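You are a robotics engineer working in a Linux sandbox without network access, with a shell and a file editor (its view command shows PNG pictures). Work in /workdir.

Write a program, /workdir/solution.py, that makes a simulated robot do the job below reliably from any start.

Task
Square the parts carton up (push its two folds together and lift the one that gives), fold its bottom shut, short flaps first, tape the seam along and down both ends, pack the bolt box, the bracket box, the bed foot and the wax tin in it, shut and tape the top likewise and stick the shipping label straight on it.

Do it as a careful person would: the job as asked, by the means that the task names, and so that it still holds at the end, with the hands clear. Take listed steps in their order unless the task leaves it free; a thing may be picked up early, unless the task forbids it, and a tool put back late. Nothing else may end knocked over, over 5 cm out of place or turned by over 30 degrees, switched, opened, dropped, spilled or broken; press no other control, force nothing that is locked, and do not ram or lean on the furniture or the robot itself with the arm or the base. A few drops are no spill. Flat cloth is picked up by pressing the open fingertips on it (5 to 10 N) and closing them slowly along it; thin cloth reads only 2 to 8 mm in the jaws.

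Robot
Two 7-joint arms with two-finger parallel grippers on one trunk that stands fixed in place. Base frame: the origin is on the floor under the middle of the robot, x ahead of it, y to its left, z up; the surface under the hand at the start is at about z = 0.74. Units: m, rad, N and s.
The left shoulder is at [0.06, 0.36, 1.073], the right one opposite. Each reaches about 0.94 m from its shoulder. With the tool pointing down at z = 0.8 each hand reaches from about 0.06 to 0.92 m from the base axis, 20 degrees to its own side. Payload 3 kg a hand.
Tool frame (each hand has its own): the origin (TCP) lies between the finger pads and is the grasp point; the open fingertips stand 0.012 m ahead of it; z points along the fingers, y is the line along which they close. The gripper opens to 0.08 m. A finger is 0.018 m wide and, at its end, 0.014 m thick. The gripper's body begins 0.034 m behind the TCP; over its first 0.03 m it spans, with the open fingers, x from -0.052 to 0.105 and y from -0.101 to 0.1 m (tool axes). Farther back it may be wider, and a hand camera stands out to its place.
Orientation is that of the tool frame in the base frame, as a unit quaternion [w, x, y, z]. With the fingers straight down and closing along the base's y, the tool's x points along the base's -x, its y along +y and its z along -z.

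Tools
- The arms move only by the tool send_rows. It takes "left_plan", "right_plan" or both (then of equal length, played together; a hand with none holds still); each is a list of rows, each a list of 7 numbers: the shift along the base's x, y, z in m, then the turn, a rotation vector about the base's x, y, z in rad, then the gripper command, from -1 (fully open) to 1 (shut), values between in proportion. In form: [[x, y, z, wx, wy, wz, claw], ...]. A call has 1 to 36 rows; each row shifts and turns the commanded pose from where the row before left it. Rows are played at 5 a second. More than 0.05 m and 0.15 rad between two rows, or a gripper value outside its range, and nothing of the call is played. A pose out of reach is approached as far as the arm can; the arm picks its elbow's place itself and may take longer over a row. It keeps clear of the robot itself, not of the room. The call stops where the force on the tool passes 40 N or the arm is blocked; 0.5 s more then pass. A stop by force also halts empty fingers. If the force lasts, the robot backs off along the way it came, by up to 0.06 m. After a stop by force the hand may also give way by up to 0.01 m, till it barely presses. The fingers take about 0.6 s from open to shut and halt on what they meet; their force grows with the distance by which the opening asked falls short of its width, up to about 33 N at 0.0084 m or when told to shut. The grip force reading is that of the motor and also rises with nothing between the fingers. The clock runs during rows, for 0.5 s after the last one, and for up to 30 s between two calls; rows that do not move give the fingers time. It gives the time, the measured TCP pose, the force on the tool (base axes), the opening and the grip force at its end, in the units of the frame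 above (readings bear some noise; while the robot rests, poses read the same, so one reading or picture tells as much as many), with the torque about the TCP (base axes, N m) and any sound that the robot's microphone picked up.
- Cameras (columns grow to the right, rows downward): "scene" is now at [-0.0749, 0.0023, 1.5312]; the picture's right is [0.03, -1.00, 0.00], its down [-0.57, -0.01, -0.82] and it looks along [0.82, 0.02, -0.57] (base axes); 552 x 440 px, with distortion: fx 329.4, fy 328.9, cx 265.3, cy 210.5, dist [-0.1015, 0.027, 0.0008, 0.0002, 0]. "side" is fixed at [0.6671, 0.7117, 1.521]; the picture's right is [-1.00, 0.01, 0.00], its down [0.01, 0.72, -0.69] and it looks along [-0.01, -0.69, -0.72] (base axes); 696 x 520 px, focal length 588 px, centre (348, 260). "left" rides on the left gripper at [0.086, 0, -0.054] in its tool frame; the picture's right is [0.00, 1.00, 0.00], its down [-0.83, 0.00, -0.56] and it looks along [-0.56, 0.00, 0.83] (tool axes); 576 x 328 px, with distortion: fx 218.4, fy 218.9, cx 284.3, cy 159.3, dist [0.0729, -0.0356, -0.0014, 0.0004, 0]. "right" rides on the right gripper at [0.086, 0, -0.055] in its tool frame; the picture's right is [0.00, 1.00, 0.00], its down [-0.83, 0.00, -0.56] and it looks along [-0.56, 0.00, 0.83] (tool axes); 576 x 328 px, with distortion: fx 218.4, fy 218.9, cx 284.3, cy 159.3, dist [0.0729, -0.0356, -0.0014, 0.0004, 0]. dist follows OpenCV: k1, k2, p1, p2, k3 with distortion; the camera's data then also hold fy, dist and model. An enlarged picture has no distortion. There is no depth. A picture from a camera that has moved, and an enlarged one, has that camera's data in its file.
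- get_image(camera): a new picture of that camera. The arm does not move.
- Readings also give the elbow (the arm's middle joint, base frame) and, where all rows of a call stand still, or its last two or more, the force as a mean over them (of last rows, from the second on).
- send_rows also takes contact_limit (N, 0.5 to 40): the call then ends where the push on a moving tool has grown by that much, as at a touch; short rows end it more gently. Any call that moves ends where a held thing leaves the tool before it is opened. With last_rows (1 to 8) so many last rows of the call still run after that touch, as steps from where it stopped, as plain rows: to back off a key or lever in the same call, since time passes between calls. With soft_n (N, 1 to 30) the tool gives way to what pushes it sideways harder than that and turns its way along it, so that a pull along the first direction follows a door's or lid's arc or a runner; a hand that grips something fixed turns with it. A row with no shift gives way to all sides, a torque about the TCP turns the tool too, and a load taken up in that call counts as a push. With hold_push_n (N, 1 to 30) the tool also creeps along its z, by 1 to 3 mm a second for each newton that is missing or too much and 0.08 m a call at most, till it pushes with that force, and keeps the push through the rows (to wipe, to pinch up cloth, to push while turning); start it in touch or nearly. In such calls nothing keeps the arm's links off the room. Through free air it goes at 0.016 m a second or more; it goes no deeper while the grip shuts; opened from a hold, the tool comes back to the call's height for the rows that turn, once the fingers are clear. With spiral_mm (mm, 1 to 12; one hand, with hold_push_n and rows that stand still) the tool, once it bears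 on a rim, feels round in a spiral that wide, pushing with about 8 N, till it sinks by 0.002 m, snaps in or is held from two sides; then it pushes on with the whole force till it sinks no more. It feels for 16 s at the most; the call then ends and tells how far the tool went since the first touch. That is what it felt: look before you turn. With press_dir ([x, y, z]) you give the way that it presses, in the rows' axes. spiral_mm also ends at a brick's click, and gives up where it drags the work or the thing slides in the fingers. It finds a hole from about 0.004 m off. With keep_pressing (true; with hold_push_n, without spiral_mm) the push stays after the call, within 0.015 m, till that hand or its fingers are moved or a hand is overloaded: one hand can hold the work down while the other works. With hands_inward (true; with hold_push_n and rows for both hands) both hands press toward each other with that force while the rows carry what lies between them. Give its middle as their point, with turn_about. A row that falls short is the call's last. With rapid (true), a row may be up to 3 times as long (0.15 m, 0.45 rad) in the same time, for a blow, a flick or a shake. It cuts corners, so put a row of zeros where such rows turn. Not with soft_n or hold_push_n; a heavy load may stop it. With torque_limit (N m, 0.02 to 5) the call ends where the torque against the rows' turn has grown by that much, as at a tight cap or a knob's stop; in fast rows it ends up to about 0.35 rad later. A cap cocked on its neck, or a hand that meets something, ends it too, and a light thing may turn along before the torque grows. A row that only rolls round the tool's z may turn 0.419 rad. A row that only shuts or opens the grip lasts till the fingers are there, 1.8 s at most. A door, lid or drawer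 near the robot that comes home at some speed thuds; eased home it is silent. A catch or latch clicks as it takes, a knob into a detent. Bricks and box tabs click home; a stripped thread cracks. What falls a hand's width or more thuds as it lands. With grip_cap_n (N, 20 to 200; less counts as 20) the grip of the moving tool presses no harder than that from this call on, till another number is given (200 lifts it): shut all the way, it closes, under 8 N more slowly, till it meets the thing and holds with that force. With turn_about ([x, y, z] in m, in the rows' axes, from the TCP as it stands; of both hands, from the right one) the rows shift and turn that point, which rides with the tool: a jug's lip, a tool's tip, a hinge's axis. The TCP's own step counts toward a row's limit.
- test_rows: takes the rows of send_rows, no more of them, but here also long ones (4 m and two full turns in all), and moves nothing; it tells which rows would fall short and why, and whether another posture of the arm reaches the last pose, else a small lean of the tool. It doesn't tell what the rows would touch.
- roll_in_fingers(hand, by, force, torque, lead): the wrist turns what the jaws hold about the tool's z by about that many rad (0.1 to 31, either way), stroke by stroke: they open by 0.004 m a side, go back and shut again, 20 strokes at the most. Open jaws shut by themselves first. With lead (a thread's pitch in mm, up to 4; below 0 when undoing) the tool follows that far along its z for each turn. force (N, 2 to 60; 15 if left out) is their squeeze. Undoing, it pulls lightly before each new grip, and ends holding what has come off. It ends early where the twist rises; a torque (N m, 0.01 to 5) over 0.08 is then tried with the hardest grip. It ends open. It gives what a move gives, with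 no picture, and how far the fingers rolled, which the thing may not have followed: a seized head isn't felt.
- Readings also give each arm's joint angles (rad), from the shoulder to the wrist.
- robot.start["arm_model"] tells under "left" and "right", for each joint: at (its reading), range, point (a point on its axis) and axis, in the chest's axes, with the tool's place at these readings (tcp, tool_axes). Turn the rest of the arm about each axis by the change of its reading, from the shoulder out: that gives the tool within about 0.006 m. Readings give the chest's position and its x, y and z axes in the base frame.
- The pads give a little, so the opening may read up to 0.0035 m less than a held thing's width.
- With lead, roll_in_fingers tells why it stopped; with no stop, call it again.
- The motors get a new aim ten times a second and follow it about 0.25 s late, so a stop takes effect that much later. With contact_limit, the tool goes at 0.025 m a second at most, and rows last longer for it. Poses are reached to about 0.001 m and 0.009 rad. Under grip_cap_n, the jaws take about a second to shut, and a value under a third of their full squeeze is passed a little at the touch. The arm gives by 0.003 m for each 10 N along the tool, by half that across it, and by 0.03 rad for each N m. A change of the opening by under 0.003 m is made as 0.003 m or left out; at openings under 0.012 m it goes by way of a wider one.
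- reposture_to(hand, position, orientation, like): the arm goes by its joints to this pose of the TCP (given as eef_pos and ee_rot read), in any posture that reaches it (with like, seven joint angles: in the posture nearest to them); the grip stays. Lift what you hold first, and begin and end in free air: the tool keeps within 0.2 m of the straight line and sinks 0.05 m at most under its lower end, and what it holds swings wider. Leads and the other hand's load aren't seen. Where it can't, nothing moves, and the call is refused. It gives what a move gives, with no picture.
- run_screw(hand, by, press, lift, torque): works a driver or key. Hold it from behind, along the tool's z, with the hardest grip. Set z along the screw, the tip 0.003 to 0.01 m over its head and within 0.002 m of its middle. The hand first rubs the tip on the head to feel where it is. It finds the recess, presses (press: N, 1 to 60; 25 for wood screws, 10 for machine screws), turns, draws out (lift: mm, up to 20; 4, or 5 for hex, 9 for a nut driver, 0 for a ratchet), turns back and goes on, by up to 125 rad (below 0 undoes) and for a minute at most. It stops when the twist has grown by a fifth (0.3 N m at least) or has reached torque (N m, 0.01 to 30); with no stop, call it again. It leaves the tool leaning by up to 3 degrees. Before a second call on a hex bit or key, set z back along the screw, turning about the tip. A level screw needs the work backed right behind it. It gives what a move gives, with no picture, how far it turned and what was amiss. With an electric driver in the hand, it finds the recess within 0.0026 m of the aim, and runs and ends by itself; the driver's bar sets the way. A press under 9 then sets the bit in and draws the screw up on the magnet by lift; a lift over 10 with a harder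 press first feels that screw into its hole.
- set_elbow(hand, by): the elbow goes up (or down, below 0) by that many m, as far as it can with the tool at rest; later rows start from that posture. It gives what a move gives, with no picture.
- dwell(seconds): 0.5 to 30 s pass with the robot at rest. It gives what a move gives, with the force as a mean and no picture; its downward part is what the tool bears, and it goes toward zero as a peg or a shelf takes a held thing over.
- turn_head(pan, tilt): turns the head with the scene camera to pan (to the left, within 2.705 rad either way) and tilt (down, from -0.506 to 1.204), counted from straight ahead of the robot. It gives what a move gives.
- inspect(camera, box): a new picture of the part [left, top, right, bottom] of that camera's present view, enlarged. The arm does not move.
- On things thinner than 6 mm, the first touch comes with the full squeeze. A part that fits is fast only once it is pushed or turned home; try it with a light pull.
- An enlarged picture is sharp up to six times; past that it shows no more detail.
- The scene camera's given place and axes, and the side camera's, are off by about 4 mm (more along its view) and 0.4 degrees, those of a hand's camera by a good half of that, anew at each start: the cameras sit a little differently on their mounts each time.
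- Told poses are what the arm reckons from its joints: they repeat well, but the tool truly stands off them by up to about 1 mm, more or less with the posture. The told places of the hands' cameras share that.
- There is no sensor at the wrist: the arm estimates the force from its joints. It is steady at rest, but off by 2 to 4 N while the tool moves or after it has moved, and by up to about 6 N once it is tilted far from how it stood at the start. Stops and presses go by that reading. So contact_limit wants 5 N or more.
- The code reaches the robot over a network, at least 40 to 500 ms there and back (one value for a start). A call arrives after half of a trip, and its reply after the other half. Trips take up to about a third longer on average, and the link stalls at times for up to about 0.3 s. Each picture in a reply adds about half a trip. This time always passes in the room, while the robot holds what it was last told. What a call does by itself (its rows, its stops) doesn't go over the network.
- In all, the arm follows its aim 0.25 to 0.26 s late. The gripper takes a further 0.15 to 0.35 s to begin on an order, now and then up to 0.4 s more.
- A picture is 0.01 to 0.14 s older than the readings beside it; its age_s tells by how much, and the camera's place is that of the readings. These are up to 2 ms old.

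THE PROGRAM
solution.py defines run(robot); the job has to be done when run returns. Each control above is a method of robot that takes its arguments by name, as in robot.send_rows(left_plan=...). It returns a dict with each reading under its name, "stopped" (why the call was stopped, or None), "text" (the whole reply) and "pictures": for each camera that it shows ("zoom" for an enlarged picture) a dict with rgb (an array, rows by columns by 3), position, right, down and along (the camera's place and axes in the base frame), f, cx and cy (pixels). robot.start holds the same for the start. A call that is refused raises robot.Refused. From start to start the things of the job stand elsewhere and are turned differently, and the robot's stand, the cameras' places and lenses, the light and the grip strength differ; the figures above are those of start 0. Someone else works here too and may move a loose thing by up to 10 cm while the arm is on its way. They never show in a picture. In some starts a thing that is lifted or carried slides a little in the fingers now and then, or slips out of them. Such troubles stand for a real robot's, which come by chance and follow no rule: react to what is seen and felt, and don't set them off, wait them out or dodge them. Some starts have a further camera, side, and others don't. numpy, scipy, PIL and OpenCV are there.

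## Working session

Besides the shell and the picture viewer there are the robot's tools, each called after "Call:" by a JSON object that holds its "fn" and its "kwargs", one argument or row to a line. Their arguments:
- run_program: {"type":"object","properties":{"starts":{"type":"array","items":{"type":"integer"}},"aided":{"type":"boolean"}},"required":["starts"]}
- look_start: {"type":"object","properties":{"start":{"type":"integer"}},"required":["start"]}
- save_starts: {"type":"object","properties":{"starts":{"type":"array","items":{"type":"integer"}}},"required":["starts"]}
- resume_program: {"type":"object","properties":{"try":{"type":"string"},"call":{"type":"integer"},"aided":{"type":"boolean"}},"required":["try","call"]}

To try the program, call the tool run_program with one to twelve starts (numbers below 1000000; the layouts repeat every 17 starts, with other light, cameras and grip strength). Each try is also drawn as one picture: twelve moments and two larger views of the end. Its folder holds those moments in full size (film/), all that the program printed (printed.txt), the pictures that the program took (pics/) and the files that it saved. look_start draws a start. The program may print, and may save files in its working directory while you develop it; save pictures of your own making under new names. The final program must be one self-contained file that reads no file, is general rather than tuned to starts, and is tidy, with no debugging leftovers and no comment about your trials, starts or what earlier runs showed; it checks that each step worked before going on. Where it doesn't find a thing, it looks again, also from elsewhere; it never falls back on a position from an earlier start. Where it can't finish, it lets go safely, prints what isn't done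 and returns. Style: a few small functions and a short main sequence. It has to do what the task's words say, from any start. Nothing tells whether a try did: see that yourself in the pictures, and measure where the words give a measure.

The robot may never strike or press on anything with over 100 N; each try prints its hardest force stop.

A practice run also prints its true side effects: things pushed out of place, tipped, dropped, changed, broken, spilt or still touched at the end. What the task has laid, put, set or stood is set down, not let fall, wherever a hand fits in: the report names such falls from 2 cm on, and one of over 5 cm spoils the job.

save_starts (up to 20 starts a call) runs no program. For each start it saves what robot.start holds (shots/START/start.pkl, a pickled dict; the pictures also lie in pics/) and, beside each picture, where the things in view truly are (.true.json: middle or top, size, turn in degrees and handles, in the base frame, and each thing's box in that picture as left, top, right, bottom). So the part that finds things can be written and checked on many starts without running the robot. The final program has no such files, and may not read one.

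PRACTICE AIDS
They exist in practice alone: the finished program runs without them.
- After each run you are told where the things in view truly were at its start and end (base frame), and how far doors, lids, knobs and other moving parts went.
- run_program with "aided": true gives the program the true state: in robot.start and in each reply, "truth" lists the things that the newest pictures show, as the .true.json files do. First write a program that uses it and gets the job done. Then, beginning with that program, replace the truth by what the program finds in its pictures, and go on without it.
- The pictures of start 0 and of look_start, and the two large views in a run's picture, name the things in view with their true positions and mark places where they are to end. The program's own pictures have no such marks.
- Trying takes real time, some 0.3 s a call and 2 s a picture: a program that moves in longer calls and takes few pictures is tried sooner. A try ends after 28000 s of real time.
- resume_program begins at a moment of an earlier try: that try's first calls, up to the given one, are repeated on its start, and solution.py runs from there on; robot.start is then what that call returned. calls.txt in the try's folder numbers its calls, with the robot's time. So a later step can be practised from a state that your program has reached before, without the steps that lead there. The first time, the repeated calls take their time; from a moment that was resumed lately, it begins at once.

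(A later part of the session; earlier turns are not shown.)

Call:
{"fn": "run_program", "kwargs": {
  "starts": [216,217,218,219,220,221,222,223,224,225,226,229],
  "aided": false
}}

```text
start 216: the program ran to its end; ended at 725 s after 330 calls; force stops 0; side effects: none; picture: runs/068_start216/film.png
truly, at the start (base frame, m): parts carton middle [0.715, 0.045, 0.742], turned -90.0 degrees; bolt box middle [0.611, 0.328, 0.756], turned -166.0 degrees; parts carton inside top [0.67, 0.045, 0.818], turned -90.0 degrees; bracket box middle [0.864, -0.484, 0.757], turned 118.0 degrees; bed foot middle [0.852, 0.394, 0.758], turned -37.0 degrees; wax tin middle [0.68, -0.487, 0.752], turned 27.0 degrees; shipping label middle [0.856, 0.28, 0.815], turned -90.0 degrees; red tape gun middle [0.764, -0.321, 0.769], turned 10.0 degrees; parts carton right bottom flap middle [0.63, -0.14, 0.744], turned to -0.0 degrees (shut 90.0, open 0.0); parts carton right wall middle [0.715, -0.14, 0.744], turned to 2.0 degrees (shut 90.0, open 0.0); parts carton back bottom flap middle [0.626, -0.105, 0.751], turned to 0.0 degrees (shut 90.0, open 0.0); parts carton back wall middle [0.715, -0.105, 0.751], turned to 178.0 degrees (shut 90.0, open 0.0); parts carton back top flap middle [0.804, -0.105, 0.751], turned to 0.0 degrees (shut 90.0, open 0.0); parts carton left bottom flap middle [0.63, 0.08, 0.748], turned to 0.0 degrees (shut 90.0, open 0.0); parts carton front bottom flap middle [0.626, 0.045, 0.742], turned to 0.0 degrees (shut 90.0, open 0.0); parts carton left wall middle [0.715, 0.08, 0.748], turned to 2.0 degrees (shut 90.0, open 0.0)
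truly, at the end (base frame, m): parts carton middle [0.607, -0.015, 0.792], turned 136.0 degrees; bolt box middle [0.678, 0.067, 0.759], turned 47.0 degrees; parts carton inside top [0.66, 0.04, 0.748], turned 136.0 degrees; bracket box middle [0.675, 0.065, 0.792], turned -132.0 degrees; bed foot middle [0.624, 0.013, 0.761], turned -95.0 degrees; wax tin middle [0.627, 0.014, 0.792], turned -2.0 degrees; shipping label middle [0.641, 0.012, 0.845], turned -133.0 degrees; parts carton right top flap middle [0.606, 0.095, 0.835], turned to 96.9 degrees (shut 90.0, open 0.0); parts carton front top flap middle [0.633, 0.012, 0.843], turned to 90.3 degrees (shut 90.0, open 0.0); parts carton back top flap middle [0.682, 0.072, 0.843], turned to 90.3 degrees (shut 90.0, open 0.0); parts carton left top flap middle [0.71, -0.01, 0.839], turned to 90.0 degrees (shut 90.0, open 0.0); parts carton right wall middle [0.577, 0.12, 0.792], turned to 87.5 degrees (shut 90.0, open 0.0)
truly, parts that move: parts carton right bottom flap turns from 90 (shut) to 0 (open) degrees: -0 at the start, -0 to 170.6 on the way, 93.5 at the end; parts carton right wall turns from 90 (shut) to 0 (open) degrees: 2 at the start, 2 to 87.5 on the way, 87.5 at the end; parts carton back bottom flap turns from 90 (shut) to 0 (open) degrees: 0 at the start, -2.3 to 90.5 on the way, 90 at the end; parts carton back wall turns from 90 (shut) to 0 (open) degrees: 178 at the start, 45 to 178 on the way, 92.5 at the end; parts carton back top flap turns from 90 (shut) to 0 (open) degrees: 0 at the start, -114.1 to 90.5 on the way, 90.3 at the end; parts carton left bottom flap turns from 90 (shut) to 0 (open) degrees: 0 at the start, 0 to 156.3 on the way, 89.7 at the end; parts carton front bottom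 flap turns from 90 (shut) to 0 (open) degrees: 0 at the start, -1.3 to 90.4 on the way, 90 at the end; parts carton left wall turns from 90 (shut) to 0 (open) degrees: 2 at the start, 2 to 135.1 on the way, 87.5 at the end
The carton is packed, taped and labelled.

start 217: the program ran to its end; ended at 1789 s after 766 calls; force stops 7, the hardest at 56 N; side effects: none; picture: runs/068_start217/film.png
truly, at the start (base frame, m): parts carton middle [0.715, 0.095, 0.742], turned -90.0 degrees; bolt box middle [0.813, 0.473, 0.756], turned -8.0 degrees; parts carton inside top [0.67, 0.095, 0.818], turned -90.0 degrees; bracket box middle [0.711, -0.484, 0.757], turned -121.0 degrees; bed foot middle [0.626, 0.328, 0.758], turned 38.0 degrees; wax tin middle [0.847, -0.43, 0.752], turned 156.0 degrees; shipping label middle [0.856, 0.33, 0.815], turned -90.0 degrees; parts carton right wall middle [0.715, -0.09, 0.744], turned to 2.0 degrees (shut 90.0, open 0.0); parts carton back wall middle [0.715, -0.055, 0.751], turned to 178.0 degrees (shut 90.0, open 0.0); parts carton right bottom flap middle [0.63, -0.09, 0.744], turned to -0.0 degrees (shut 90.0, open 0.0); parts carton back bottom flap middle [0.626, -0.055, 0.751], turned to 0.0 degrees (shut 90.0, open 0.0); red tape gun middle [0.764, -0.271, 0.769], turned 10.0 degrees; parts carton right top flap middle [0.8, -0.09, 0.744], turned to -0.0 degrees (shut 90.0, open 0.0); parts carton back top flap middle [0.804, -0.055, 0.751], turned to 0.0 degrees (shut 90.0, open 0.0); parts carton left bottom flap middle [0.63, 0.13, 0.748], turned to 0.0 degrees (shut 90.0, open 0.0); parts carton left wall middle [0.715, 0.13, 0.748], turned to 2.0 degrees (shut 90.0, open 0.0)
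truly, at the end (base frame, m): parts carton middle [0.651, 0.055, 0.792], turned 49.0 degrees; parts carton inside top [0.709, 0.005, 0.748], turned 49.0 degrees; bracket box middle [0.731, -0.009, 0.792], turned 139.0 degrees; bed foot middle [0.676, 0.04, 0.761], turned -63.0 degrees; wax tin middle [0.681, 0.042, 0.792], turned -10.0 degrees; shipping label middle [0.856, 0.33, 0.815], turned -90.0 degrees; parts carton front top flap middle [0.625, 0.077, 0.859], turned to -64.6 degrees (shut 90.0, open 0.0); parts carton left top flap middle [0.662, -0.048, 0.838], turned to 91.0 degrees (shut 90.0, open 0.0); parts carton back top flap middle [0.751, -0.023, 0.87], turned to 44.7 degrees (shut 90.0, open 0.0); parts carton left wall middle [0.639, -0.078, 0.792], turned to 87.4 degrees (shut 90.0, open 0.0)
truly, parts that move: parts carton right wall turns from 90 (shut) to 0 (open) degrees: 2 at the start, 2 to 135.1 on the way, 87.4 at the end; parts carton back wall turns from 90 (shut) to 0 (open) degrees: 178 at the start, 45 to 178 on the way, 92.6 at the end; parts carton right bottom flap turns from 90 (shut) to 0 (open) degrees: -0 at the start, -0 to 166.1 on the way, 90.4 at the end; parts carton back bottom flap turns from 90 (shut) to 0 (open) degrees: 0 at the start, -2.4 to 90.5 on the way, 90 at the end; parts carton right top flap turns from 90 (shut) to 0 (open) degrees: -0 at the start, -82.5 to 164 on the way, 94.3 at the end; parts carton back top flap turns from 90 (shut) to 0 (open) degrees: 0 at the start, -114.3 to 91.3 on the way, 44.7 at the end; parts carton left bottom flap turns from 90 (shut) to 0 (open) degrees: 0 at the start, 0 to 161.9 on the way, 89.7 at the end; parts carton left wall turns from 90 (shut) to 0 (open) degrees: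 2 at the start, 2 to 135.1 on the way, 87.4 at the end
Stopped: stopped in row 21 (right hand): the force on the tool passed its limit at 51 N (the readings are from after the stop) (hand on the other arm); the commanded pose is now the measured one. Not done: tape the top; stick the label on

start 218: the program ran to its end; ended at 918 s after 420 calls; force stops 0; side effects: none; picture: runs/068_start218/film.png
truly, at the start (base frame, m): bolt box middle [0.91, 0.174, 0.756], turned -165.0 degrees; parts carton inside top [0.67, 0.095, 0.818], turned -90.0 degrees; bracket box middle [0.879, -0.418, 0.757], turned 89.0 degrees; bed foot middle [0.792, 0.47, 0.758], turned 39.0 degrees; wax tin middle [0.799, -0.483, 0.752], turned 31.0 degrees; shipping label middle [0.856, 0.33, 0.815], turned -90.0 degrees; parts carton left bottom flap middle [0.63, 0.13, 0.748], turned to 0.0 degrees (shut 90.0, open 0.0); parts carton front bottom flap middle [0.626, 0.095, 0.742], turned to 0.0 degrees (shut 90.0, open 0.0); parts carton left wall middle [0.715, 0.13, 0.748], turned to 2.0 degrees (shut 90.0, open 0.0); parts carton back bottom flap middle [0.626, -0.055, 0.751], turned to 0.0 degrees (shut 90.0, open 0.0); parts carton right bottom flap middle [0.63, -0.09, 0.744], turned to -0.0 degrees (shut 90.0, open 0.0); parts carton left top flap middle [0.8, 0.13, 0.748], turned to 0.0 degrees (shut 90.0, open 0.0); parts carton back wall middle [0.715, -0.055, 0.751], turned to 178.0 degrees (shut 90.0, open 0.0); parts carton front top flap middle [0.804, 0.095, 0.742], turned to 0.0 degrees (shut 90.0, open 0.0); red tape gun middle [0.764, -0.271, 0.769], turned 10.0 degrees; label feeder middle [0.886, 0.33, 0.777], turned -90.0 degrees
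truly, at the end (base frame, m): parts carton middle [0.607, -0.015, 0.792], turned 136.0 degrees; bolt box middle [0.681, 0.064, 0.759], turned -134.0 degrees; parts carton inside top [0.661, 0.04, 0.748], turned 136.0 degrees; bracket box middle [0.679, 0.067, 0.792], turned 47.0 degrees; bed foot middle [0.625, 0.011, 0.761], turned -5.0 degrees; wax tin middle [0.626, 0.008, 0.792], turned 2.0 degrees; shipping label middle [0.642, 0.011, 0.845], turned -134.0 degrees; parts carton right top flap middle [0.607, 0.095, 0.835], turned to 95.5 degrees (shut 90.0, open 0.0); parts carton front top flap middle [0.634, 0.013, 0.843], turned to 90.2 degrees (shut 90.0, open 0.0); parts carton back top flap middle [0.683, 0.072, 0.843], turned to 90.3 degrees (shut 90.0, open 0.0); parts carton left top flap middle [0.711, -0.01, 0.839], turned to 90.0 degrees (shut 90.0, open 0.0); parts carton right wall middle [0.579, 0.121, 0.792], turned to 87.5 degrees (shut 90.0, open 0.0)
truly, parts that move: parts carton left bottom flap turns from 90 (shut) to 0 (open) degrees: 0 at the start, 0 to 156 on the way, 89.7 at the end; parts carton front bottom flap turns from 90 (shut) to 0 (open) degrees: 0 at the start, -1.4 to 90.4 on the way, 90 at the end; parts carton left wall turns from 90 (shut) to 0 (open) degrees: 2 at the start, 2 to 135.1 on the way, 87.5 at the end; parts carton back bottom flap turns from 90 (shut) to 0 (open) degrees: 0 at the start, -2.4 to 90.5 on the way, 90 at the end; parts carton right bottom flap turns from 90 (shut) to 0 (open) degrees: -0 at the start, -0 to 171.2 on the way, 93.5 at the end; parts carton left top flap turns from 90 (shut) to 0 (open) degrees: 0 at the start, -79.8 to 156.7 on the way, 90 at the end; parts carton back wall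 turns from 90 (shut) to 0 (open) degrees: 178 at the start, 45 to 178 on the way, 92.5 at the end; parts carton front top flap turns from 90 (shut) to 0 (open) degrees: 0 at the start, -114.8 to 90.4 on the way, 90.2 at the end
The carton is packed, taped and labelled.

start 219: the program ran to its end; ended at 771 s after 395 calls; force stops 0; side effects: none; picture: runs/068_start219/film.png
truly, at the start (base frame, m): parts carton middle [0.703, 0.102, 0.742], turned -83.0 degrees; bolt box middle [0.658, 0.331, 0.756], turned -15.0 degrees; parts carton inside top [0.659, 0.096, 0.818], turned -83.0 degrees; bracket box middle [0.888, -0.417, 0.757], turned 34.0 degrees; bed foot middle [0.801, 0.445, 0.758], turned 31.0 degrees; wax tin middle [0.731, -0.453, 0.752], turned 152.0 degrees; shipping label middle [0.879, 0.248, 0.815], turned -75.0 degrees; parts carton left bottom flap middle [0.614, 0.126, 0.748], turned to 0.0 degrees (shut 90.0, open 0.0); red tape gun middle [0.764, -0.271, 0.769], turned 10.0 degrees; parts carton back bottom flap middle [0.633, -0.058, 0.751], turned to 0.0 degrees (shut 90.0, open 0.0); parts carton front bottom flap middle [0.615, 0.091, 0.742], turned to 0.0 degrees (shut 90.0, open 0.0); parts carton back wall middle [0.721, -0.047, 0.751], turned to 178.0 degrees (shut 90.0, open 0.0); parts carton left wall middle [0.699, 0.137, 0.748], turned to 2.0 degrees (shut 90.0, open 0.0); parts carton back top flap middle [0.81, -0.036, 0.751], turned to 0.0 degrees (shut 90.0, open 0.0); parts carton left top flap middle [0.783, 0.147, 0.748], turned to 0.0 degrees (shut 90.0, open 0.0); parts carton front top flap middle [0.791, 0.113, 0.742], turned to 0.0 degrees (shut 90.0, open 0.0)
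truly, at the end (base frame, m): parts carton middle [0.605, -0.015, 0.792], turned 135.0 degrees; bolt box middle [0.677, 0.066, 0.759], turned -135.0 degrees; parts carton inside top [0.658, 0.04, 0.748], turned 135.0 degrees; bracket box middle [0.673, 0.062, 0.792], turned 46.0 degrees; bed foot middle [0.625, 0.009, 0.761], turned -143.0 degrees; shipping label middle [0.641, 0.013, 0.845], turned -133.0 degrees; parts carton right top flap middle [0.605, 0.095, 0.837], turned to 93.3 degrees (shut 90.0, open 0.0); parts carton front top flap middle [0.631, 0.012, 0.843], turned to 90.3 degrees (shut 90.0, open 0.0); parts carton back top flap middle [0.681, 0.072, 0.843], turned to 90.2 degrees (shut 90.0, open 0.0); parts carton left top flap middle [0.708, -0.011, 0.839], turned to 90.5 degrees (shut 90.0, open 0.0); parts carton right wall middle [0.577, 0.121, 0.792], turned to 87.4 degrees (shut 90.0, open 0.0)
truly, parts that move: parts carton left bottom flap turns from 90 (shut) to 0 (open) degrees: 0 at the start, 0 to 159.3 on the way, 89.7 at the end; parts carton back bottom flap turns from 90 (shut) to 0 (open) degrees: 0 at the start, -2.3 to 90.5 on the way, 90 at the end; parts carton front bottom flap turns from 90 (shut) to 0 (open) degrees: 0 at the start, -1.4 to 90.4 on the way, 90 at the end; parts carton back wall turns from 90 (shut) to 0 (open) degrees: 178 at the start, 45 to 178 on the way, 92.6 at the end; parts carton left wall turns from 90 (shut) to 0 (open) degrees: 2 at the start, 2 to 135.1 on the way, 87.4 at the end; parts carton back top flap turns from 90 (shut) to 0 (open) degrees: 0 at the start, -116.3 to 90.4 on the way, 90.2 at the end; parts carton left top flap turns from 90 (shut) to 0 (open) degrees: 0 at the start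, -78 to 159.1 on the way, 90.5 at the end; parts carton front top flap turns from 90 (shut) to 0 (open) degrees: 0 at the start, -113.4 to 90.4 on the way, 90.3 at the end
The carton is packed, taped and labelled.

start 220: the program ran to its end; ended at 787 s after 366 calls; force stops 0; side effects: none; picture: runs/068_start220/film.png
truly, at the start (base frame, m): parts carton middle [0.703, 0.078, 0.742], turned -104.0 degrees; bolt box middle [0.63, 0.309, 0.756], turned -1.0 degrees; parts carton inside top [0.659, 0.089, 0.818], turned -104.0 degrees; bracket box middle [0.932, -0.466, 0.757], turned 107.0 degrees; bed foot middle [0.684, 0.436, 0.758], turned -20.0 degrees; wax tin middle [0.618, -0.452, 0.752], turned 54.0 degrees; shipping label middle [0.843, 0.324, 0.815], turned -125.0 degrees; parts carton left bottom flap middle [0.629, 0.133, 0.748], turned to 0.0 degrees (shut 90.0, open 0.0); parts carton front bottom flap middle [0.616, 0.1, 0.742], turned to 0.0 degrees (shut 90.0, open 0.0); parts carton left wall middle [0.711, 0.112, 0.748], turned to 2.0 degrees (shut 90.0, open 0.0); parts carton back bottom flap middle [0.58, -0.046, 0.751], turned to 0.0 degrees (shut 90.0, open 0.0); parts carton back wall middle [0.666, -0.067, 0.751], turned to 178.0 degrees (shut 90.0, open 0.0); label feeder middle [0.868, 0.306, 0.777], turned -125.0 degrees; parts carton left top flap middle [0.793, 0.092, 0.748], turned to 0.0 degrees (shut 90.0, open 0.0); parts carton back top flap middle [0.753, -0.089, 0.751], turned to 0.0 degrees (shut 90.0, open 0.0); parts carton front top flap middle [0.789, 0.057, 0.742], turned to 0.0 degrees (shut 90.0, open 0.0)
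truly, at the end (base frame, m): parts carton middle [0.561, -0.043, 0.792], turned 128.0 degrees; bolt box middle [0.644, 0.029, 0.759], turned -142.0 degrees; bracket box middle [0.64, 0.025, 0.792], turned -142.0 degrees; bed foot middle [0.586, -0.018, 0.762], turned -41.0 degrees; wax tin middle [0.586, -0.019, 0.792], turned 48.0 degrees; shipping label middle [0.843, 0.324, 0.815], turned -125.0 degrees; parts carton front top flap middle [0.535, -0.064, 0.861], turned to -62.0 degrees (shut 90.0, open 0.0); parts carton left top flap middle [0.705, -0.1, 0.868], turned to -41.0 degrees (shut 90.0, open 0.0); parts carton right top flap middle [0.534, 0.114, 0.868], turned to -41.6 degrees (shut 90.0, open 0.0); parts carton back top flap middle [0.701, 0.075, 0.867], turned to -51.0 degrees (shut 90.0, open 0.0); parts carton left wall middle [0.689, -0.081, 0.792], turned to 87.9 degrees (shut 90.0, open 0.0); parts carton right wall middle [0.55, 0.095, 0.792], turned to 87.9 degrees (shut 90.0, open 0.0)
truly, parts that move: parts carton left bottom flap turns from 90 (shut) to 0 (open) degrees: 0 at the start, 0 to 153.2 on the way, 89.7 at the end; parts carton front bottom flap turns from 90 (shut) to 0 (open) degrees: 0 at the start, -1.5 to 90.4 on the way, 90.2 at the end; parts carton left wall turns from 90 (shut) to 0 (open) degrees: 2 at the start, 2 to 135.1 on the way, 87.9 at the end; parts carton back bottom flap turns from 90 (shut) to 0 (open) degrees: 0 at the start, -2.3 to 90.6 on the way, 90 at the end; parts carton back wall turns from 90 (shut) to 0 (open) degrees: 178 at the start, 45 to 178 on the way, 92.1 at the end; parts carton left top flap turns from 90 (shut) to 0 (open) degrees: 0 at the start, -76.1 to 0.1 on the way, -41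 at the end; parts carton back top flap turns from 90 (shut) to 0 (open) degrees: 0 at the start, -114.9 to 4.6 on the way, -51 at the end; parts carton front top flap turns from 90 (shut) to 0 (open) degrees: 0 at the start, -112.1 to 1.3 on the way, -62 at the end
Stopped: missed the flap. Not done: fold the top shut; tape the top; stick the label on

start 221: the program ran to its end; ended at 775 s after 374 calls; force stops 1, the hardest at 40 N; side effects: none; picture: runs/068_start221/film.png
truly, at the start (base frame, m): parts carton middle [0.671, 0.064, 0.742], turned -86.0 degrees; bolt box middle [0.893, 0.164, 0.756], turned 136.0 degrees; parts carton inside top [0.627, 0.061, 0.818], turned -86.0 degrees; bracket box middle [0.895, -0.18, 0.757], turned -3.0 degrees; bed foot middle [0.67, 0.346, 0.758], turned 161.0 degrees; wax tin middle [0.79, -0.465, 0.752], turned -170.0 degrees; shipping label middle [0.8, 0.323, 0.815], turned -74.0 degrees; parts carton back bottom flap middle [0.593, -0.091, 0.751], turned to 0.0 degrees (shut 90.0, open 0.0); parts carton right bottom flap middle [0.599, -0.126, 0.744], turned to -0.0 degrees (shut 90.0, open 0.0); parts carton back wall middle [0.681, -0.085, 0.751], turned to 178.0 degrees (shut 90.0, open 0.0); parts carton right wall middle [0.684, -0.12, 0.744], turned to 2.0 degrees (shut 90.0, open 0.0); parts carton left bottom flap middle [0.584, 0.094, 0.748], turned to 0.0 degrees (shut 90.0, open 0.0); parts carton front bottom flap middle [0.583, 0.059, 0.742], turned to 0.0 degrees (shut 90.0, open 0.0); parts carton left wall middle [0.669, 0.1, 0.748], turned to 2.0 degrees (shut 90.0, open 0.0); label feeder middle [0.83, 0.331, 0.777], turned -74.0 degrees; parts carton right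 top flap middle [0.768, -0.114, 0.744], turned to -0.0 degrees (shut 90.0, open 0.0)
truly, at the end (base frame, m): parts carton middle [0.608, -0.018, 0.792], turned 136.0 degrees; bolt box middle [0.68, 0.062, 0.759], turned 46.0 degrees; parts carton inside top [0.661, 0.038, 0.748], turned 136.0 degrees; bracket box middle [0.681, 0.065, 0.792], turned -135.0 degrees; bed foot middle [0.629, 0.016, 0.761], turned -3.0 degrees; wax tin middle [0.628, 0.009, 0.792], turned 145.0 degrees; shipping label middle [0.641, 0.005, 0.845], turned -133.0 degrees; parts carton right top flap middle [0.607, 0.092, 0.834], turned to 97.4 degrees (shut 90.0, open 0.0); parts carton front top flap middle [0.634, 0.01, 0.843], turned to 90.3 degrees (shut 90.0, open 0.0); parts carton back top flap middle [0.683, 0.07, 0.843], turned to 90.3 degrees (shut 90.0, open 0.0); parts carton left top flap middle [0.711, -0.013, 0.839], turned to 90.3 degrees (shut 90.0, open 0.0); parts carton right wall middle [0.578, 0.117, 0.792], turned to 87.5 degrees (shut 90.0, open 0.0)
truly, parts that move: parts carton back bottom flap turns from 90 (shut) to 0 (open) degrees: 0 at the start, -2.4 to 90.5 on the way, 90 at the end; parts carton right bottom flap turns from 90 (shut) to 0 (open) degrees: -0 at the start, -0 to 172 on the way, 93.1 at the end; parts carton back wall turns from 90 (shut) to 0 (open) degrees: 178 at the start, 45 to 178 on the way, 92.5 at the end; parts carton right wall turns from 90 (shut) to 0 (open) degrees: 2 at the start, 2 to 135.1 on the way, 87.5 at the end; parts carton left bottom flap turns from 90 (shut) to 0 (open) degrees: 0 at the start, 0 to 155.9 on the way, 89.7 at the end; parts carton front bottom flap turns from 90 (shut) to 0 (open) degrees: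 0 at the start, -1.5 to 90.4 on the way, 90 at the end; parts carton left wall turns from 90 (shut) to 0 (open) degrees: 2 at the start, 2 to 135.1 on the way, 87.5 at the end; parts carton right top flap turns from 90 (shut) to 0 (open) degrees: -0 at the start, -77 to 170.8 on the way, 97.4 at the end
The carton is packed, taped and labelled.

start 222: the program ran to its end; ended at 758 s after 345 calls; force stops 0; side effects: none; picture: runs/068_start222/film.png
truly, at the start (base frame, m): parts carton middle [0.666, 0.1, 0.742], turned -87.0 degrees; bolt box middle [0.656, 0.502, 0.756], turned -43.0 degrees; parts carton inside top [0.621, 0.097, 0.818], turned -87.0 degrees; bracket box middle [0.848, -0.452, 0.757], turned 146.0 degrees; bed foot middle [0.652, 0.374, 0.758], turned -129.0 degrees; wax tin middle [0.749, -0.496, 0.752], turned 57.0 degrees; shipping label middle [0.906, 0.235, 0.815], turned -83.0 degrees; parts carton back bottom flap middle [0.585, -0.054, 0.751], turned to 0.0 degrees (shut 90.0, open 0.0); parts carton left bottom flap middle [0.579, 0.131, 0.748], turned to 0.0 degrees (shut 90.0, open 0.0); parts carton front bottom flap middle [0.577, 0.095, 0.742], turned to 0.0 degrees (shut 90.0, open 0.0); parts carton left wall middle [0.664, 0.135, 0.748], turned to 2.0 degrees (shut 90.0, open 0.0); parts carton back wall middle [0.673, -0.05, 0.751], turned to 178.0 degrees (shut 90.0, open 0.0); parts carton left top flap middle [0.749, 0.139, 0.748], turned to 0.0 degrees (shut 90.0, open 0.0); red tape gun middle [0.764, -0.271, 0.769], turned 10.0 degrees; parts carton back top flap middle [0.762, -0.046, 0.751], turned to 0.0 degrees (shut 90.0, open 0.0); parts carton front top flap middle [0.755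, 0.104, 0.742], turned to 0.0 degrees (shut 90.0, open 0.0)
truly, at the end (base frame, m): parts carton middle [0.61, -0.018, 0.792], turned 136.0 degrees; bolt box middle [0.678, 0.062, 0.759], turned -134.0 degrees; parts carton inside top [0.663, 0.038, 0.748], turned 136.0 degrees; bracket box middle [0.682, 0.066, 0.792], turned -134.0 degrees; bed foot middle [0.63, 0.01, 0.761], turned -125.0 degrees; wax tin middle [0.629, 0.008, 0.792], turned 58.0 degrees; shipping label middle [0.639, 0.014, 0.845], turned -134.0 degrees; parts carton right top flap middle [0.608, 0.092, 0.835], turned to 96.6 degrees (shut 90.0, open 0.0); parts carton front top flap middle [0.636, 0.01, 0.843], turned to 90.3 degrees (shut 90.0, open 0.0); parts carton back top flap middle [0.685, 0.07, 0.843], turned to 90.3 degrees (shut 90.0, open 0.0); parts carton left top flap middle [0.713, -0.012, 0.839], turned to 90.0 degrees (shut 90.0, open 0.0); parts carton right wall middle [0.58, 0.118, 0.792], turned to 87.5 degrees (shut 90.0, open 0.0)
truly, parts that move: parts carton back bottom flap turns from 90 (shut) to 0 (open) degrees: 0 at the start, -2.3 to 90.4 on the way, 90 at the end; parts carton left bottom flap turns from 90 (shut) to 0 (open) degrees: 0 at the start, 0 to 158.7 on the way, 89.7 at the end; parts carton front bottom flap turns from 90 (shut) to 0 (open) degrees: 0 at the start, -1.5 to 90.4 on the way, 90 at the end; parts carton left wall turns from 90 (shut) to 0 (open) degrees: 2 at the start, 2 to 135.1 on the way, 87.5 at the end; parts carton back wall turns from 90 (shut) to 0 (open) degrees: 178 at the start, 45 to 178 on the way, 92.5 at the end; parts carton left top flap turns from 90 (shut) to 0 (open) degrees: 0 at the start, -77 to 156.2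 on the way, 90 at the end; parts carton back top flap turns from 90 (shut) to 0 (open) degrees: 0 at the start, -113.7 to 90.5 on the way, 90.3 at the end; parts carton front top flap turns from 90 (shut) to 0 (open) degrees: 0 at the start, -113.5 to 90.4 on the way, 90.3 at the end
The carton is packed, taped and labelled.

start 223: the program ran to its end; ended at 786 s after 371 calls; force stops 0; side effects: none; picture: runs/068_start223/film.png
truly, at the start (base frame, m): parts carton middle [0.674, 0.247, 0.742], turned -91.0 degrees; bolt box middle [0.626, 0.468, 0.756], turned 110.0 degrees; parts carton inside top [0.63, 0.248, 0.818], turned -91.0 degrees; bracket box middle [0.912, -0.375, 0.757], turned -136.0 degrees; bed foot middle [0.733, 0.545, 0.758], turned 10.0 degrees; wax tin middle [0.68, -0.401, 0.752], turned -62.0 degrees; shipping label middle [0.856, 0.38, 0.815], turned -90.0 degrees; parts carton left bottom flap middle [0.59, 0.284, 0.748], turned to 0.0 degrees (shut 90.0, open 0.0); parts carton back bottom flap middle [0.582, 0.099, 0.751], turned to 0.0 degrees (shut 90.0, open 0.0); parts carton front bottom flap middle [0.585, 0.249, 0.742], turned to 0.0 degrees (shut 90.0, open 0.0); parts carton left wall middle [0.675, 0.282, 0.748], turned to 2.0 degrees (shut 90.0, open 0.0); parts carton right wall middle [0.67, 0.062, 0.744], turned to 2.0 degrees (shut 90.0, open 0.0); parts carton back wall middle [0.671, 0.097, 0.751], turned to 178.0 degrees (shut 90.0, open 0.0); parts carton left top flap middle [0.76, 0.28, 0.748], turned to 0.0 degrees (shut 90.0, open 0.0); parts carton front top flap middle [0.763, 0.245, 0.742], turned to 0.0 degrees (shut 90.0, open 0.0); parts carton back top flap middle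 [0.759, 0.095, 0.751], turned to 0.0 degrees (shut 90.0, open 0.0)
truly, at the end (base frame, m): parts carton middle [0.603, -0.006, 0.792], turned 133.0 degrees; bolt box middle [0.678, 0.072, 0.759], turned 43.0 degrees; parts carton inside top [0.659, 0.046, 0.748], turned 133.0 degrees; bracket box middle [0.681, 0.073, 0.792], turned -136.0 degrees; bed foot middle [0.623, 0.017, 0.761], turned -22.0 degrees; wax tin middle [0.622, 0.02, 0.792], turned -79.0 degrees; shipping label middle [0.638, 0.02, 0.845], turned -136.0 degrees; parts carton right top flap middle [0.608, 0.104, 0.836], turned to 94.3 degrees (shut 90.0, open 0.0); parts carton front top flap middle [0.631, 0.02, 0.843], turned to 90.3 degrees (shut 90.0, open 0.0); parts carton back top flap middle [0.683, 0.077, 0.843], turned to 90.3 degrees (shut 90.0, open 0.0); parts carton left top flap middle [0.706, -0.007, 0.839], turned to 90.2 degrees (shut 90.0, open 0.0); parts carton right wall middle [0.581, 0.131, 0.792], turned to 87.6 degrees (shut 90.0, open 0.0)
truly, parts that move: parts carton left bottom flap turns from 90 (shut) to 0 (open) degrees: 0 at the start, 0 to 153 on the way, 89.7 at the end; parts carton back bottom flap turns from 90 (shut) to 0 (open) degrees: 0 at the start, -2.2 to 90.4 on the way, 90 at the end; parts carton front bottom flap turns from 90 (shut) to 0 (open) degrees: 0 at the start, -1.5 to 90.4 on the way, 90 at the end; parts carton left wall turns from 90 (shut) to 0 (open) degrees: 2 at the start, 2 to 135.1 on the way, 87.6 at the end; parts carton right wall turns from 90 (shut) to 0 (open) degrees: 2 at the start, 2 to 135.1 on the way, 87.6 at the end; parts carton back wall turns from 90 (shut) to 0 (open) degrees: 178 at the start, 45 to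 178 on the way, 92.4 at the end; parts carton left top flap turns from 90 (shut) to 0 (open) degrees: 0 at the start, -76.2 to 158.2 on the way, 90.2 at the end; parts carton front top flap turns from 90 (shut) to 0 (open) degrees: 0 at the start, -114 to 90.4 on the way, 90.3 at the end
The carton is packed, taped and labelled.

start 224: the program ran to its end; ended at 590 s after 257 calls; force stops 0; side effects: none; picture: runs/068_start224/film.png
truly, at the start (base frame, m): parts carton middle [0.715, 0.095, 0.742], turned -90.0 degrees; bolt box middle [0.756, 0.483, 0.756], turned 42.0 degrees; parts carton inside top [0.67, 0.095, 0.818], turned -90.0 degrees; bracket box middle [0.839, -0.41, 0.757], turned 16.0 degrees; bed foot middle [0.892, 0.223, 0.758], turned 115.0 degrees; wax tin middle [0.715, -0.484, 0.752], turned 119.0 degrees; shipping label middle [0.856, 0.33, 0.815], turned -90.0 degrees; parts carton back bottom flap middle [0.626, -0.055, 0.751], turned to 0.0 degrees (shut 90.0, open 0.0); parts carton back wall middle [0.715, -0.055, 0.751], turned to 178.0 degrees (shut 90.0, open 0.0); red tape gun middle [0.764, -0.271, 0.769], turned 10.0 degrees; parts carton back top flap middle [0.804, -0.055, 0.751], turned to 0.0 degrees (shut 90.0, open 0.0); parts carton front bottom flap middle [0.626, 0.095, 0.742], turned to 0.0 degrees (shut 90.0, open 0.0); parts carton left bottom flap middle [0.63, 0.13, 0.748], turned to 0.0 degrees (shut 90.0, open 0.0)
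truly, at the end (base frame, m): parts carton middle [0.594, -0.038, 0.792], turned 135.0 degrees; bolt box middle [0.67, 0.041, 0.76], turned 46.0 degrees; parts carton inside top [0.648, 0.016, 0.748], turned 135.0 degrees; bracket box middle [0.671, 0.044, 0.793], turned 45.0 degrees; bed foot middle [0.951, 0.138, 0.758], turned 102.0 degrees; wax tin middle [0.715, -0.484, 0.752], turned 119.0 degrees; shipping label middle [0.856, 0.33, 0.815], turned -90.0 degrees; parts carton front top flap middle [0.571, -0.062, 0.861], turned to -61.9 degrees (shut 90.0, open 0.0); parts carton right top flap middle [0.548, 0.114, 0.868], turned to -40.9 degrees (shut 90.0, open 0.0); parts carton left top flap middle [0.745, -0.077, 0.868], turned to -41.3 degrees (shut 90.0, open 0.0); parts carton back top flap middle [0.719, 0.096, 0.867], turned to -50.3 degrees (shut 90.0, open 0.0); parts carton right wall middle [0.567, 0.097, 0.792], turned to 87.5 degrees (shut 90.0, open 0.0)
truly, parts that move: parts carton back bottom flap turns from 90 (shut) to 0 (open) degrees: 0 at the start, -2.3 to 90.4 on the way, 90.1 at the end; parts carton back wall turns from 90 (shut) to 0 (open) degrees: 178 at the start, 45 to 178 on the way, 92.5 at the end; parts carton back top flap turns from 90 (shut) to 0 (open) degrees: 0 at the start, -114.3 to 1.8 on the way, -50.3 at the end; parts carton front bottom flap turns from 90 (shut) to 0 (open) degrees: 0 at the start, -1.4 to 90.4 on the way, 90.2 at the end; parts carton left bottom flap turns from 90 (shut) to 0 (open) degrees: 0 at the start, 0 to 158.3 on the way, 89.8 at the end; parts carton left wall turns from 90 (shut) to 0 (open) degrees: 2 at the start, 2 to 135.1 on the way, 87.5 at the end; parts carton left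 top flap turns from 90 (shut) to 0 (open) degrees: 0 at the start, -77 to 0.1 on the way, -41.3 at the end; parts carton front top flap turns from 90 (shut) to 0 (open) degrees: 0 at the start, -112.6 to 1 on the way, -61.9 at the end
Stopped: a thing that is needed stays out of sight or reach. Not done: pack the bed foot; pack the wax tin; fold the top shut; tape the top; stick the label on

start 225: the program ran to its end; ended at 802 s after 393 calls; force stops 0; side effects: none; picture: runs/068_start225/film.png
truly, at the start (base frame, m): bolt box middle [0.626, 0.283, 0.756], turned -10.0 degrees; parts carton inside top [0.656, 0.096, 0.818], turned -93.0 degrees; bracket box middle [0.864, -0.425, 0.757], turned 6.0 degrees; bed foot middle [0.877, 0.049, 0.758], turned 10.0 degrees; wax tin middle [0.737, -0.444, 0.752], turned -89.0 degrees; shipping label middle [0.834, 0.309, 0.815], turned -112.0 degrees; parts carton left bottom flap middle [0.617, 0.133, 0.748], turned to 0.0 degrees (shut 90.0, open 0.0); parts carton left wall middle [0.702, 0.129, 0.748], turned to 2.0 degrees (shut 90.0, open 0.0); parts carton front bottom flap middle [0.612, 0.099, 0.742], turned to 0.0 degrees (shut 90.0, open 0.0); parts carton right bottom flap middle [0.606, -0.086, 0.744], turned to -0.0 degrees (shut 90.0, open 0.0); parts carton back bottom flap middle [0.604, -0.051, 0.751], turned to 0.0 degrees (shut 90.0, open 0.0); parts carton left top flap middle [0.787, 0.125, 0.748], turned to 0.0 degrees (shut 90.0, open 0.0); parts carton right wall middle [0.691, -0.091, 0.744], turned to 2.0 degrees (shut 90.0, open 0.0); parts carton back wall middle [0.693, -0.056, 0.751], turned to 178.0 degrees (shut 90.0, open 0.0); red tape gun middle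 [0.764, -0.271, 0.769], turned 10.0 degrees; parts carton front top flap middle [0.789, 0.09, 0.742], turned to 0.0 degrees (shut 90.0, open 0.0)
truly, at the end (base frame, m): parts carton middle [0.609, -0.009, 0.792], turned 136.0 degrees; bolt box middle [0.678, 0.073, 0.759], turned -134.0 degrees; parts carton inside top [0.663, 0.046, 0.748], turned 136.0 degrees; bracket box middle [0.681, 0.074, 0.792], turned 45.0 degrees; bed foot middle [0.626, 0.021, 0.761], turned 139.0 degrees; wax tin middle [0.625, 0.02, 0.792], turned -104.0 degrees; shipping label middle [0.638, 0.02, 0.845], turned -134.0 degrees; parts carton right top flap middle [0.608, 0.101, 0.836], turned to 95.2 degrees (shut 90.0, open 0.0); parts carton front top flap middle [0.636, 0.018, 0.843], turned to 90.3 degrees (shut 90.0, open 0.0); parts carton back top flap middle [0.685, 0.078, 0.843], turned to 90.2 degrees (shut 90.0, open 0.0); parts carton left top flap middle [0.712, -0.005, 0.839], turned to 90.0 degrees (shut 90.0, open 0.0); parts carton right wall middle [0.58, 0.126, 0.792], turned to 87.4 degrees (shut 90.0, open 0.0)
truly, parts that move: parts carton left bottom flap turns from 90 (shut) to 0 (open) degrees: 0 at the start, 0 to 152.1 on the way, 89.7 at the end; parts carton left wall turns from 90 (shut) to 0 (open) degrees: 2 at the start, 2 to 135.1 on the way, 87.4 at the end; parts carton front bottom flap turns from 90 (shut) to 0 (open) degrees: 0 at the start, -1.5 to 90.4 on the way, 90 at the end; parts carton right bottom flap turns from 90 (shut) to 0 (open) degrees: -0 at the start, -0 to 172 on the way, 93.9 at the end; parts carton back bottom flap turns from 90 (shut) to 0 (open) degrees: 0 at the start, -2.4 to 90.4 on the way, 90 at the end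; parts carton left top flap turns from 90 (shut) to 0 (open) degrees: 0 at the start, -77.9 to 154.6 on the way, 90 at the end; parts carton right wall turns from 90 (shut) to 0 (open) degrees: 2 at the start, 2 to 135.1 on the way, 87.4 at the end; parts carton back wall turns from 90 (shut) to 0 (open) degrees: 178 at the start, 45 to 178 on the way, 92.6 at the end
The carton is packed, taped and labelled.

start 226: the program ran to its end; ended at 859 s after 403 calls; force stops 0; side effects: none; picture: runs/068_start226/film.png
truly, at the start (base frame, m): parts carton middle [0.715, 0.095, 0.742], turned -90.0 degrees; bolt box middle [0.692, 0.331, 0.756], turned 173.0 degrees; parts carton inside top [0.67, 0.095, 0.818], turned -90.0 degrees; bracket box middle [0.861, -0.474, 0.757], turned -27.0 degrees; bed foot middle [0.821, 0.45, 0.758], turned -124.0 degrees; wax tin middle [0.759, -0.483, 0.752], turned 63.0 degrees; shipping label middle [0.856, 0.33, 0.815], turned -90.0 degrees; parts carton right bottom flap middle [0.63, -0.09, 0.744], turned to -0.0 degrees (shut 90.0, open 0.0); red tape gun middle [0.764, -0.271, 0.769], turned 10.0 degrees; parts carton back bottom flap middle [0.626, -0.055, 0.751], turned to 0.0 degrees (shut 90.0, open 0.0); parts carton right wall middle [0.715, -0.09, 0.744], turned to 2.0 degrees (shut 90.0, open 0.0); parts carton back wall middle [0.715, -0.055, 0.751], turned to 178.0 degrees (shut 90.0, open 0.0); parts carton right top flap middle [0.8, -0.09, 0.744], turned to -0.0 degrees (shut 90.0, open 0.0); parts carton back top flap middle [0.804, -0.055, 0.751], turned to 0.0 degrees (shut 90.0, open 0.0); parts carton left bottom flap middle [0.63, 0.13, 0.748], turned to 0.0 degrees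 (shut 90.0, open 0.0); parts carton left wall middle [0.715, 0.13, 0.748], turned to 2.0 degrees (shut 90.0, open 0.0)
truly, at the end (base frame, m): parts carton middle [0.606, -0.016, 0.792], turned 134.0 degrees; bolt box middle [0.677, 0.06, 0.759], turned -136.0 degrees; parts carton inside top [0.661, 0.037, 0.748], turned 134.0 degrees; bracket box middle [0.676, 0.06, 0.792], turned 45.0 degrees; bed foot middle [0.625, 0.012, 0.761], turned -170.0 degrees; wax tin middle [0.626, 0.011, 0.792], turned 62.0 degrees; shipping label middle [0.638, 0.015, 0.845], turned -136.0 degrees; parts carton right top flap middle [0.609, 0.093, 0.835], turned to 95.6 degrees (shut 90.0, open 0.0); parts carton front top flap middle [0.633, 0.01, 0.843], turned to 90.3 degrees (shut 90.0, open 0.0); parts carton left top flap middle [0.709, -0.015, 0.839], turned to 90.1 degrees (shut 90.0, open 0.0); parts carton back top flap middle [0.685, 0.068, 0.843], turned to 90.3 degrees (shut 90.0, open 0.0); parts carton right wall middle [0.581, 0.12, 0.792], turned to 87.8 degrees (shut 90.0, open 0.0)
truly, parts that move: parts carton right bottom flap turns from 90 (shut) to 0 (open) degrees: -0 at the start, -0 to 172 on the way, 94.2 at the end; parts carton back bottom flap turns from 90 (shut) to 0 (open) degrees: 0 at the start, -2.3 to 90.6 on the way, 90 at the end; parts carton right wall turns from 90 (shut) to 0 (open) degrees: 2 at the start, 2 to 135.1 on the way, 87.8 at the end; parts carton back wall turns from 90 (shut) to 0 (open) degrees: 178 at the start, 45 to 178 on the way, 92.2 at the end; parts carton right top flap turns from 90 (shut) to 0 (open) degrees: -0 at the start, -77 to 167.4 on the way, 95.6 at the end; parts carton back top flap turns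 from 90 (shut) to 0 (open) degrees: 0 at the start, -114.4 to 90.5 on the way, 90.3 at the end; parts carton left bottom flap turns from 90 (shut) to 0 (open) degrees: 0 at the start, 0 to 153.4 on the way, 89.7 at the end; parts carton left wall turns from 90 (shut) to 0 (open) degrees: 2 at the start, 2 to 135.1 on the way, 87.8 at the end
The carton is packed, taped and labelled.

start 229: the program ran to its end; ended at 736 s after 343 calls; force stops 0; side effects: none; picture: runs/068_start229/film.png
truly, at the start (base frame, m): parts carton middle [0.679, 0.177, 0.742], turned -75.0 degrees; bolt box middle [0.865, 0.285, 0.756], turned 134.0 degrees; parts carton inside top [0.636, 0.166, 0.818], turned -75.0 degrees; bracket box middle [0.849, -0.395, 0.757], turned -141.0 degrees; bed foot middle [0.603, 0.403, 0.758], turned 99.0 degrees; wax tin middle [0.626, -0.375, 0.752], turned -24.0 degrees; shipping label middle [0.842, 0.443, 0.815], turned -110.0 degrees; red tape gun middle [0.764, -0.221, 0.769], turned 10.0 degrees; parts carton back bottom flap middle [0.633, 0.01, 0.751], turned to 0.0 degrees (shut 90.0, open 0.0); parts carton back wall middle [0.719, 0.033, 0.751], turned to 178.0 degrees (shut 90.0, open 0.0); parts carton left bottom flap middle [0.588, 0.189, 0.748], turned to 0.0 degrees (shut 90.0, open 0.0); parts carton left wall middle [0.67, 0.211, 0.748], turned to 2.0 degrees (shut 90.0, open 0.0); parts carton back top flap middle [0.804, 0.056, 0.751], turned to 0.0 degrees (shut 90.0, open 0.0); parts carton front bottom flap middle [0.594, 0.154, 0.742], turned to 0.0 degrees (shut 90.0, open 0.0); parts carton left top flap middle [0.752, 0.233, 0.748], turned to 0.0 degrees (shut 90.0, open 0.0); parts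 carton front top flap middle [0.765, 0.201, 0.742], turned to 0.0 degrees (shut 90.0, open 0.0)
truly, at the end (base frame, m): parts carton middle [0.603, -0.019, 0.792], turned 135.0 degrees; bolt box middle [0.673, 0.059, 0.759], turned -134.0 degrees; parts carton inside top [0.657, 0.036, 0.748], turned 135.0 degrees; bracket box middle [0.678, 0.062, 0.792], turned -134.0 degrees; bed foot middle [0.621, 0.004, 0.761], turned 100.0 degrees; shipping label middle [0.638, 0.0, 0.845], turned -134.0 degrees; parts carton right top flap middle [0.603, 0.091, 0.836], turned to 94.1 degrees (shut 90.0, open 0.0); parts carton front top flap middle [0.63, 0.008, 0.843], turned to 90.3 degrees (shut 90.0, open 0.0); parts carton back top flap middle [0.68, 0.068, 0.843], turned to 90.2 degrees (shut 90.0, open 0.0); parts carton left top flap middle [0.706, -0.015, 0.839], turned to 90.9 degrees (shut 90.0, open 0.0); parts carton right wall middle [0.575, 0.117, 0.792], turned to 87.5 degrees (shut 90.0, open 0.0)
truly, parts that move: parts carton back bottom flap turns from 90 (shut) to 0 (open) degrees: 0 at the start, -2.3 to 90.5 on the way, 90 at the end; parts carton back wall turns from 90 (shut) to 0 (open) degrees: 178 at the start, 45 to 178 on the way, 92.5 at the end; parts carton left bottom flap turns from 90 (shut) to 0 (open) degrees: 0 at the start, 0 to 161.2 on the way, 89.7 at the end; parts carton left wall turns from 90 (shut) to 0 (open) degrees: 2 at the start, 2 to 135.1 on the way, 87.5 at the end; parts carton back top flap turns from 90 (shut) to 0 (open) degrees: 0 at the start, -115.2 to 90.4 on the way, 90.2 at the end; parts carton front bottom flap turns from 90 (shut) to 0 (open) degrees: 0 at the start, -1.4 to 90.4 on the way, 90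 at the end; parts carton left top flap turns from 90 (shut) to 0 (open) degrees: 0 at the start, -76.6 to 159.5 on the way, 90.9 at the end; parts carton front top flap turns from 90 (shut) to 0 (open) degrees: 0 at the start, -112.8 to 90.4 on the way, 90.3 at the end
The carton is packed, taped and labelled.
```

```bash
cd /workdir; ls runs | tail -30; wc -l dev/src/*; md5sum solution.py
```

```text
064_start61
064_start62
064_start63
064_start64
065_start204
065_start205
065_start206
065_start207
065_start208
065_start209
065_start210
065_start211
065_start212
065_start213
065_start214
065_start215
066_start212
067_start212
068_start216
068_start217
068_start218
068_start219
068_start220
068_start221
068_start222
068_start223
068_start224
068_start225
068_start226
068_start229
  296 dev/src/10_core.py
  109 dev/src/15_things.py
  255 dev/src/20_vision.py
  200 dev/src/30_carton.py
  178 dev/src/40_tape.py
  162 dev/src/50_pack.py
  109 dev/src/55_fallen.py
  100 dev/src/60_label.py
  365 dev/src/70_job.py
  174 dev/src/90_dev.py
 1948 total
01b9fde2ac7bb6119478990d48cdb01b  solution.py
```

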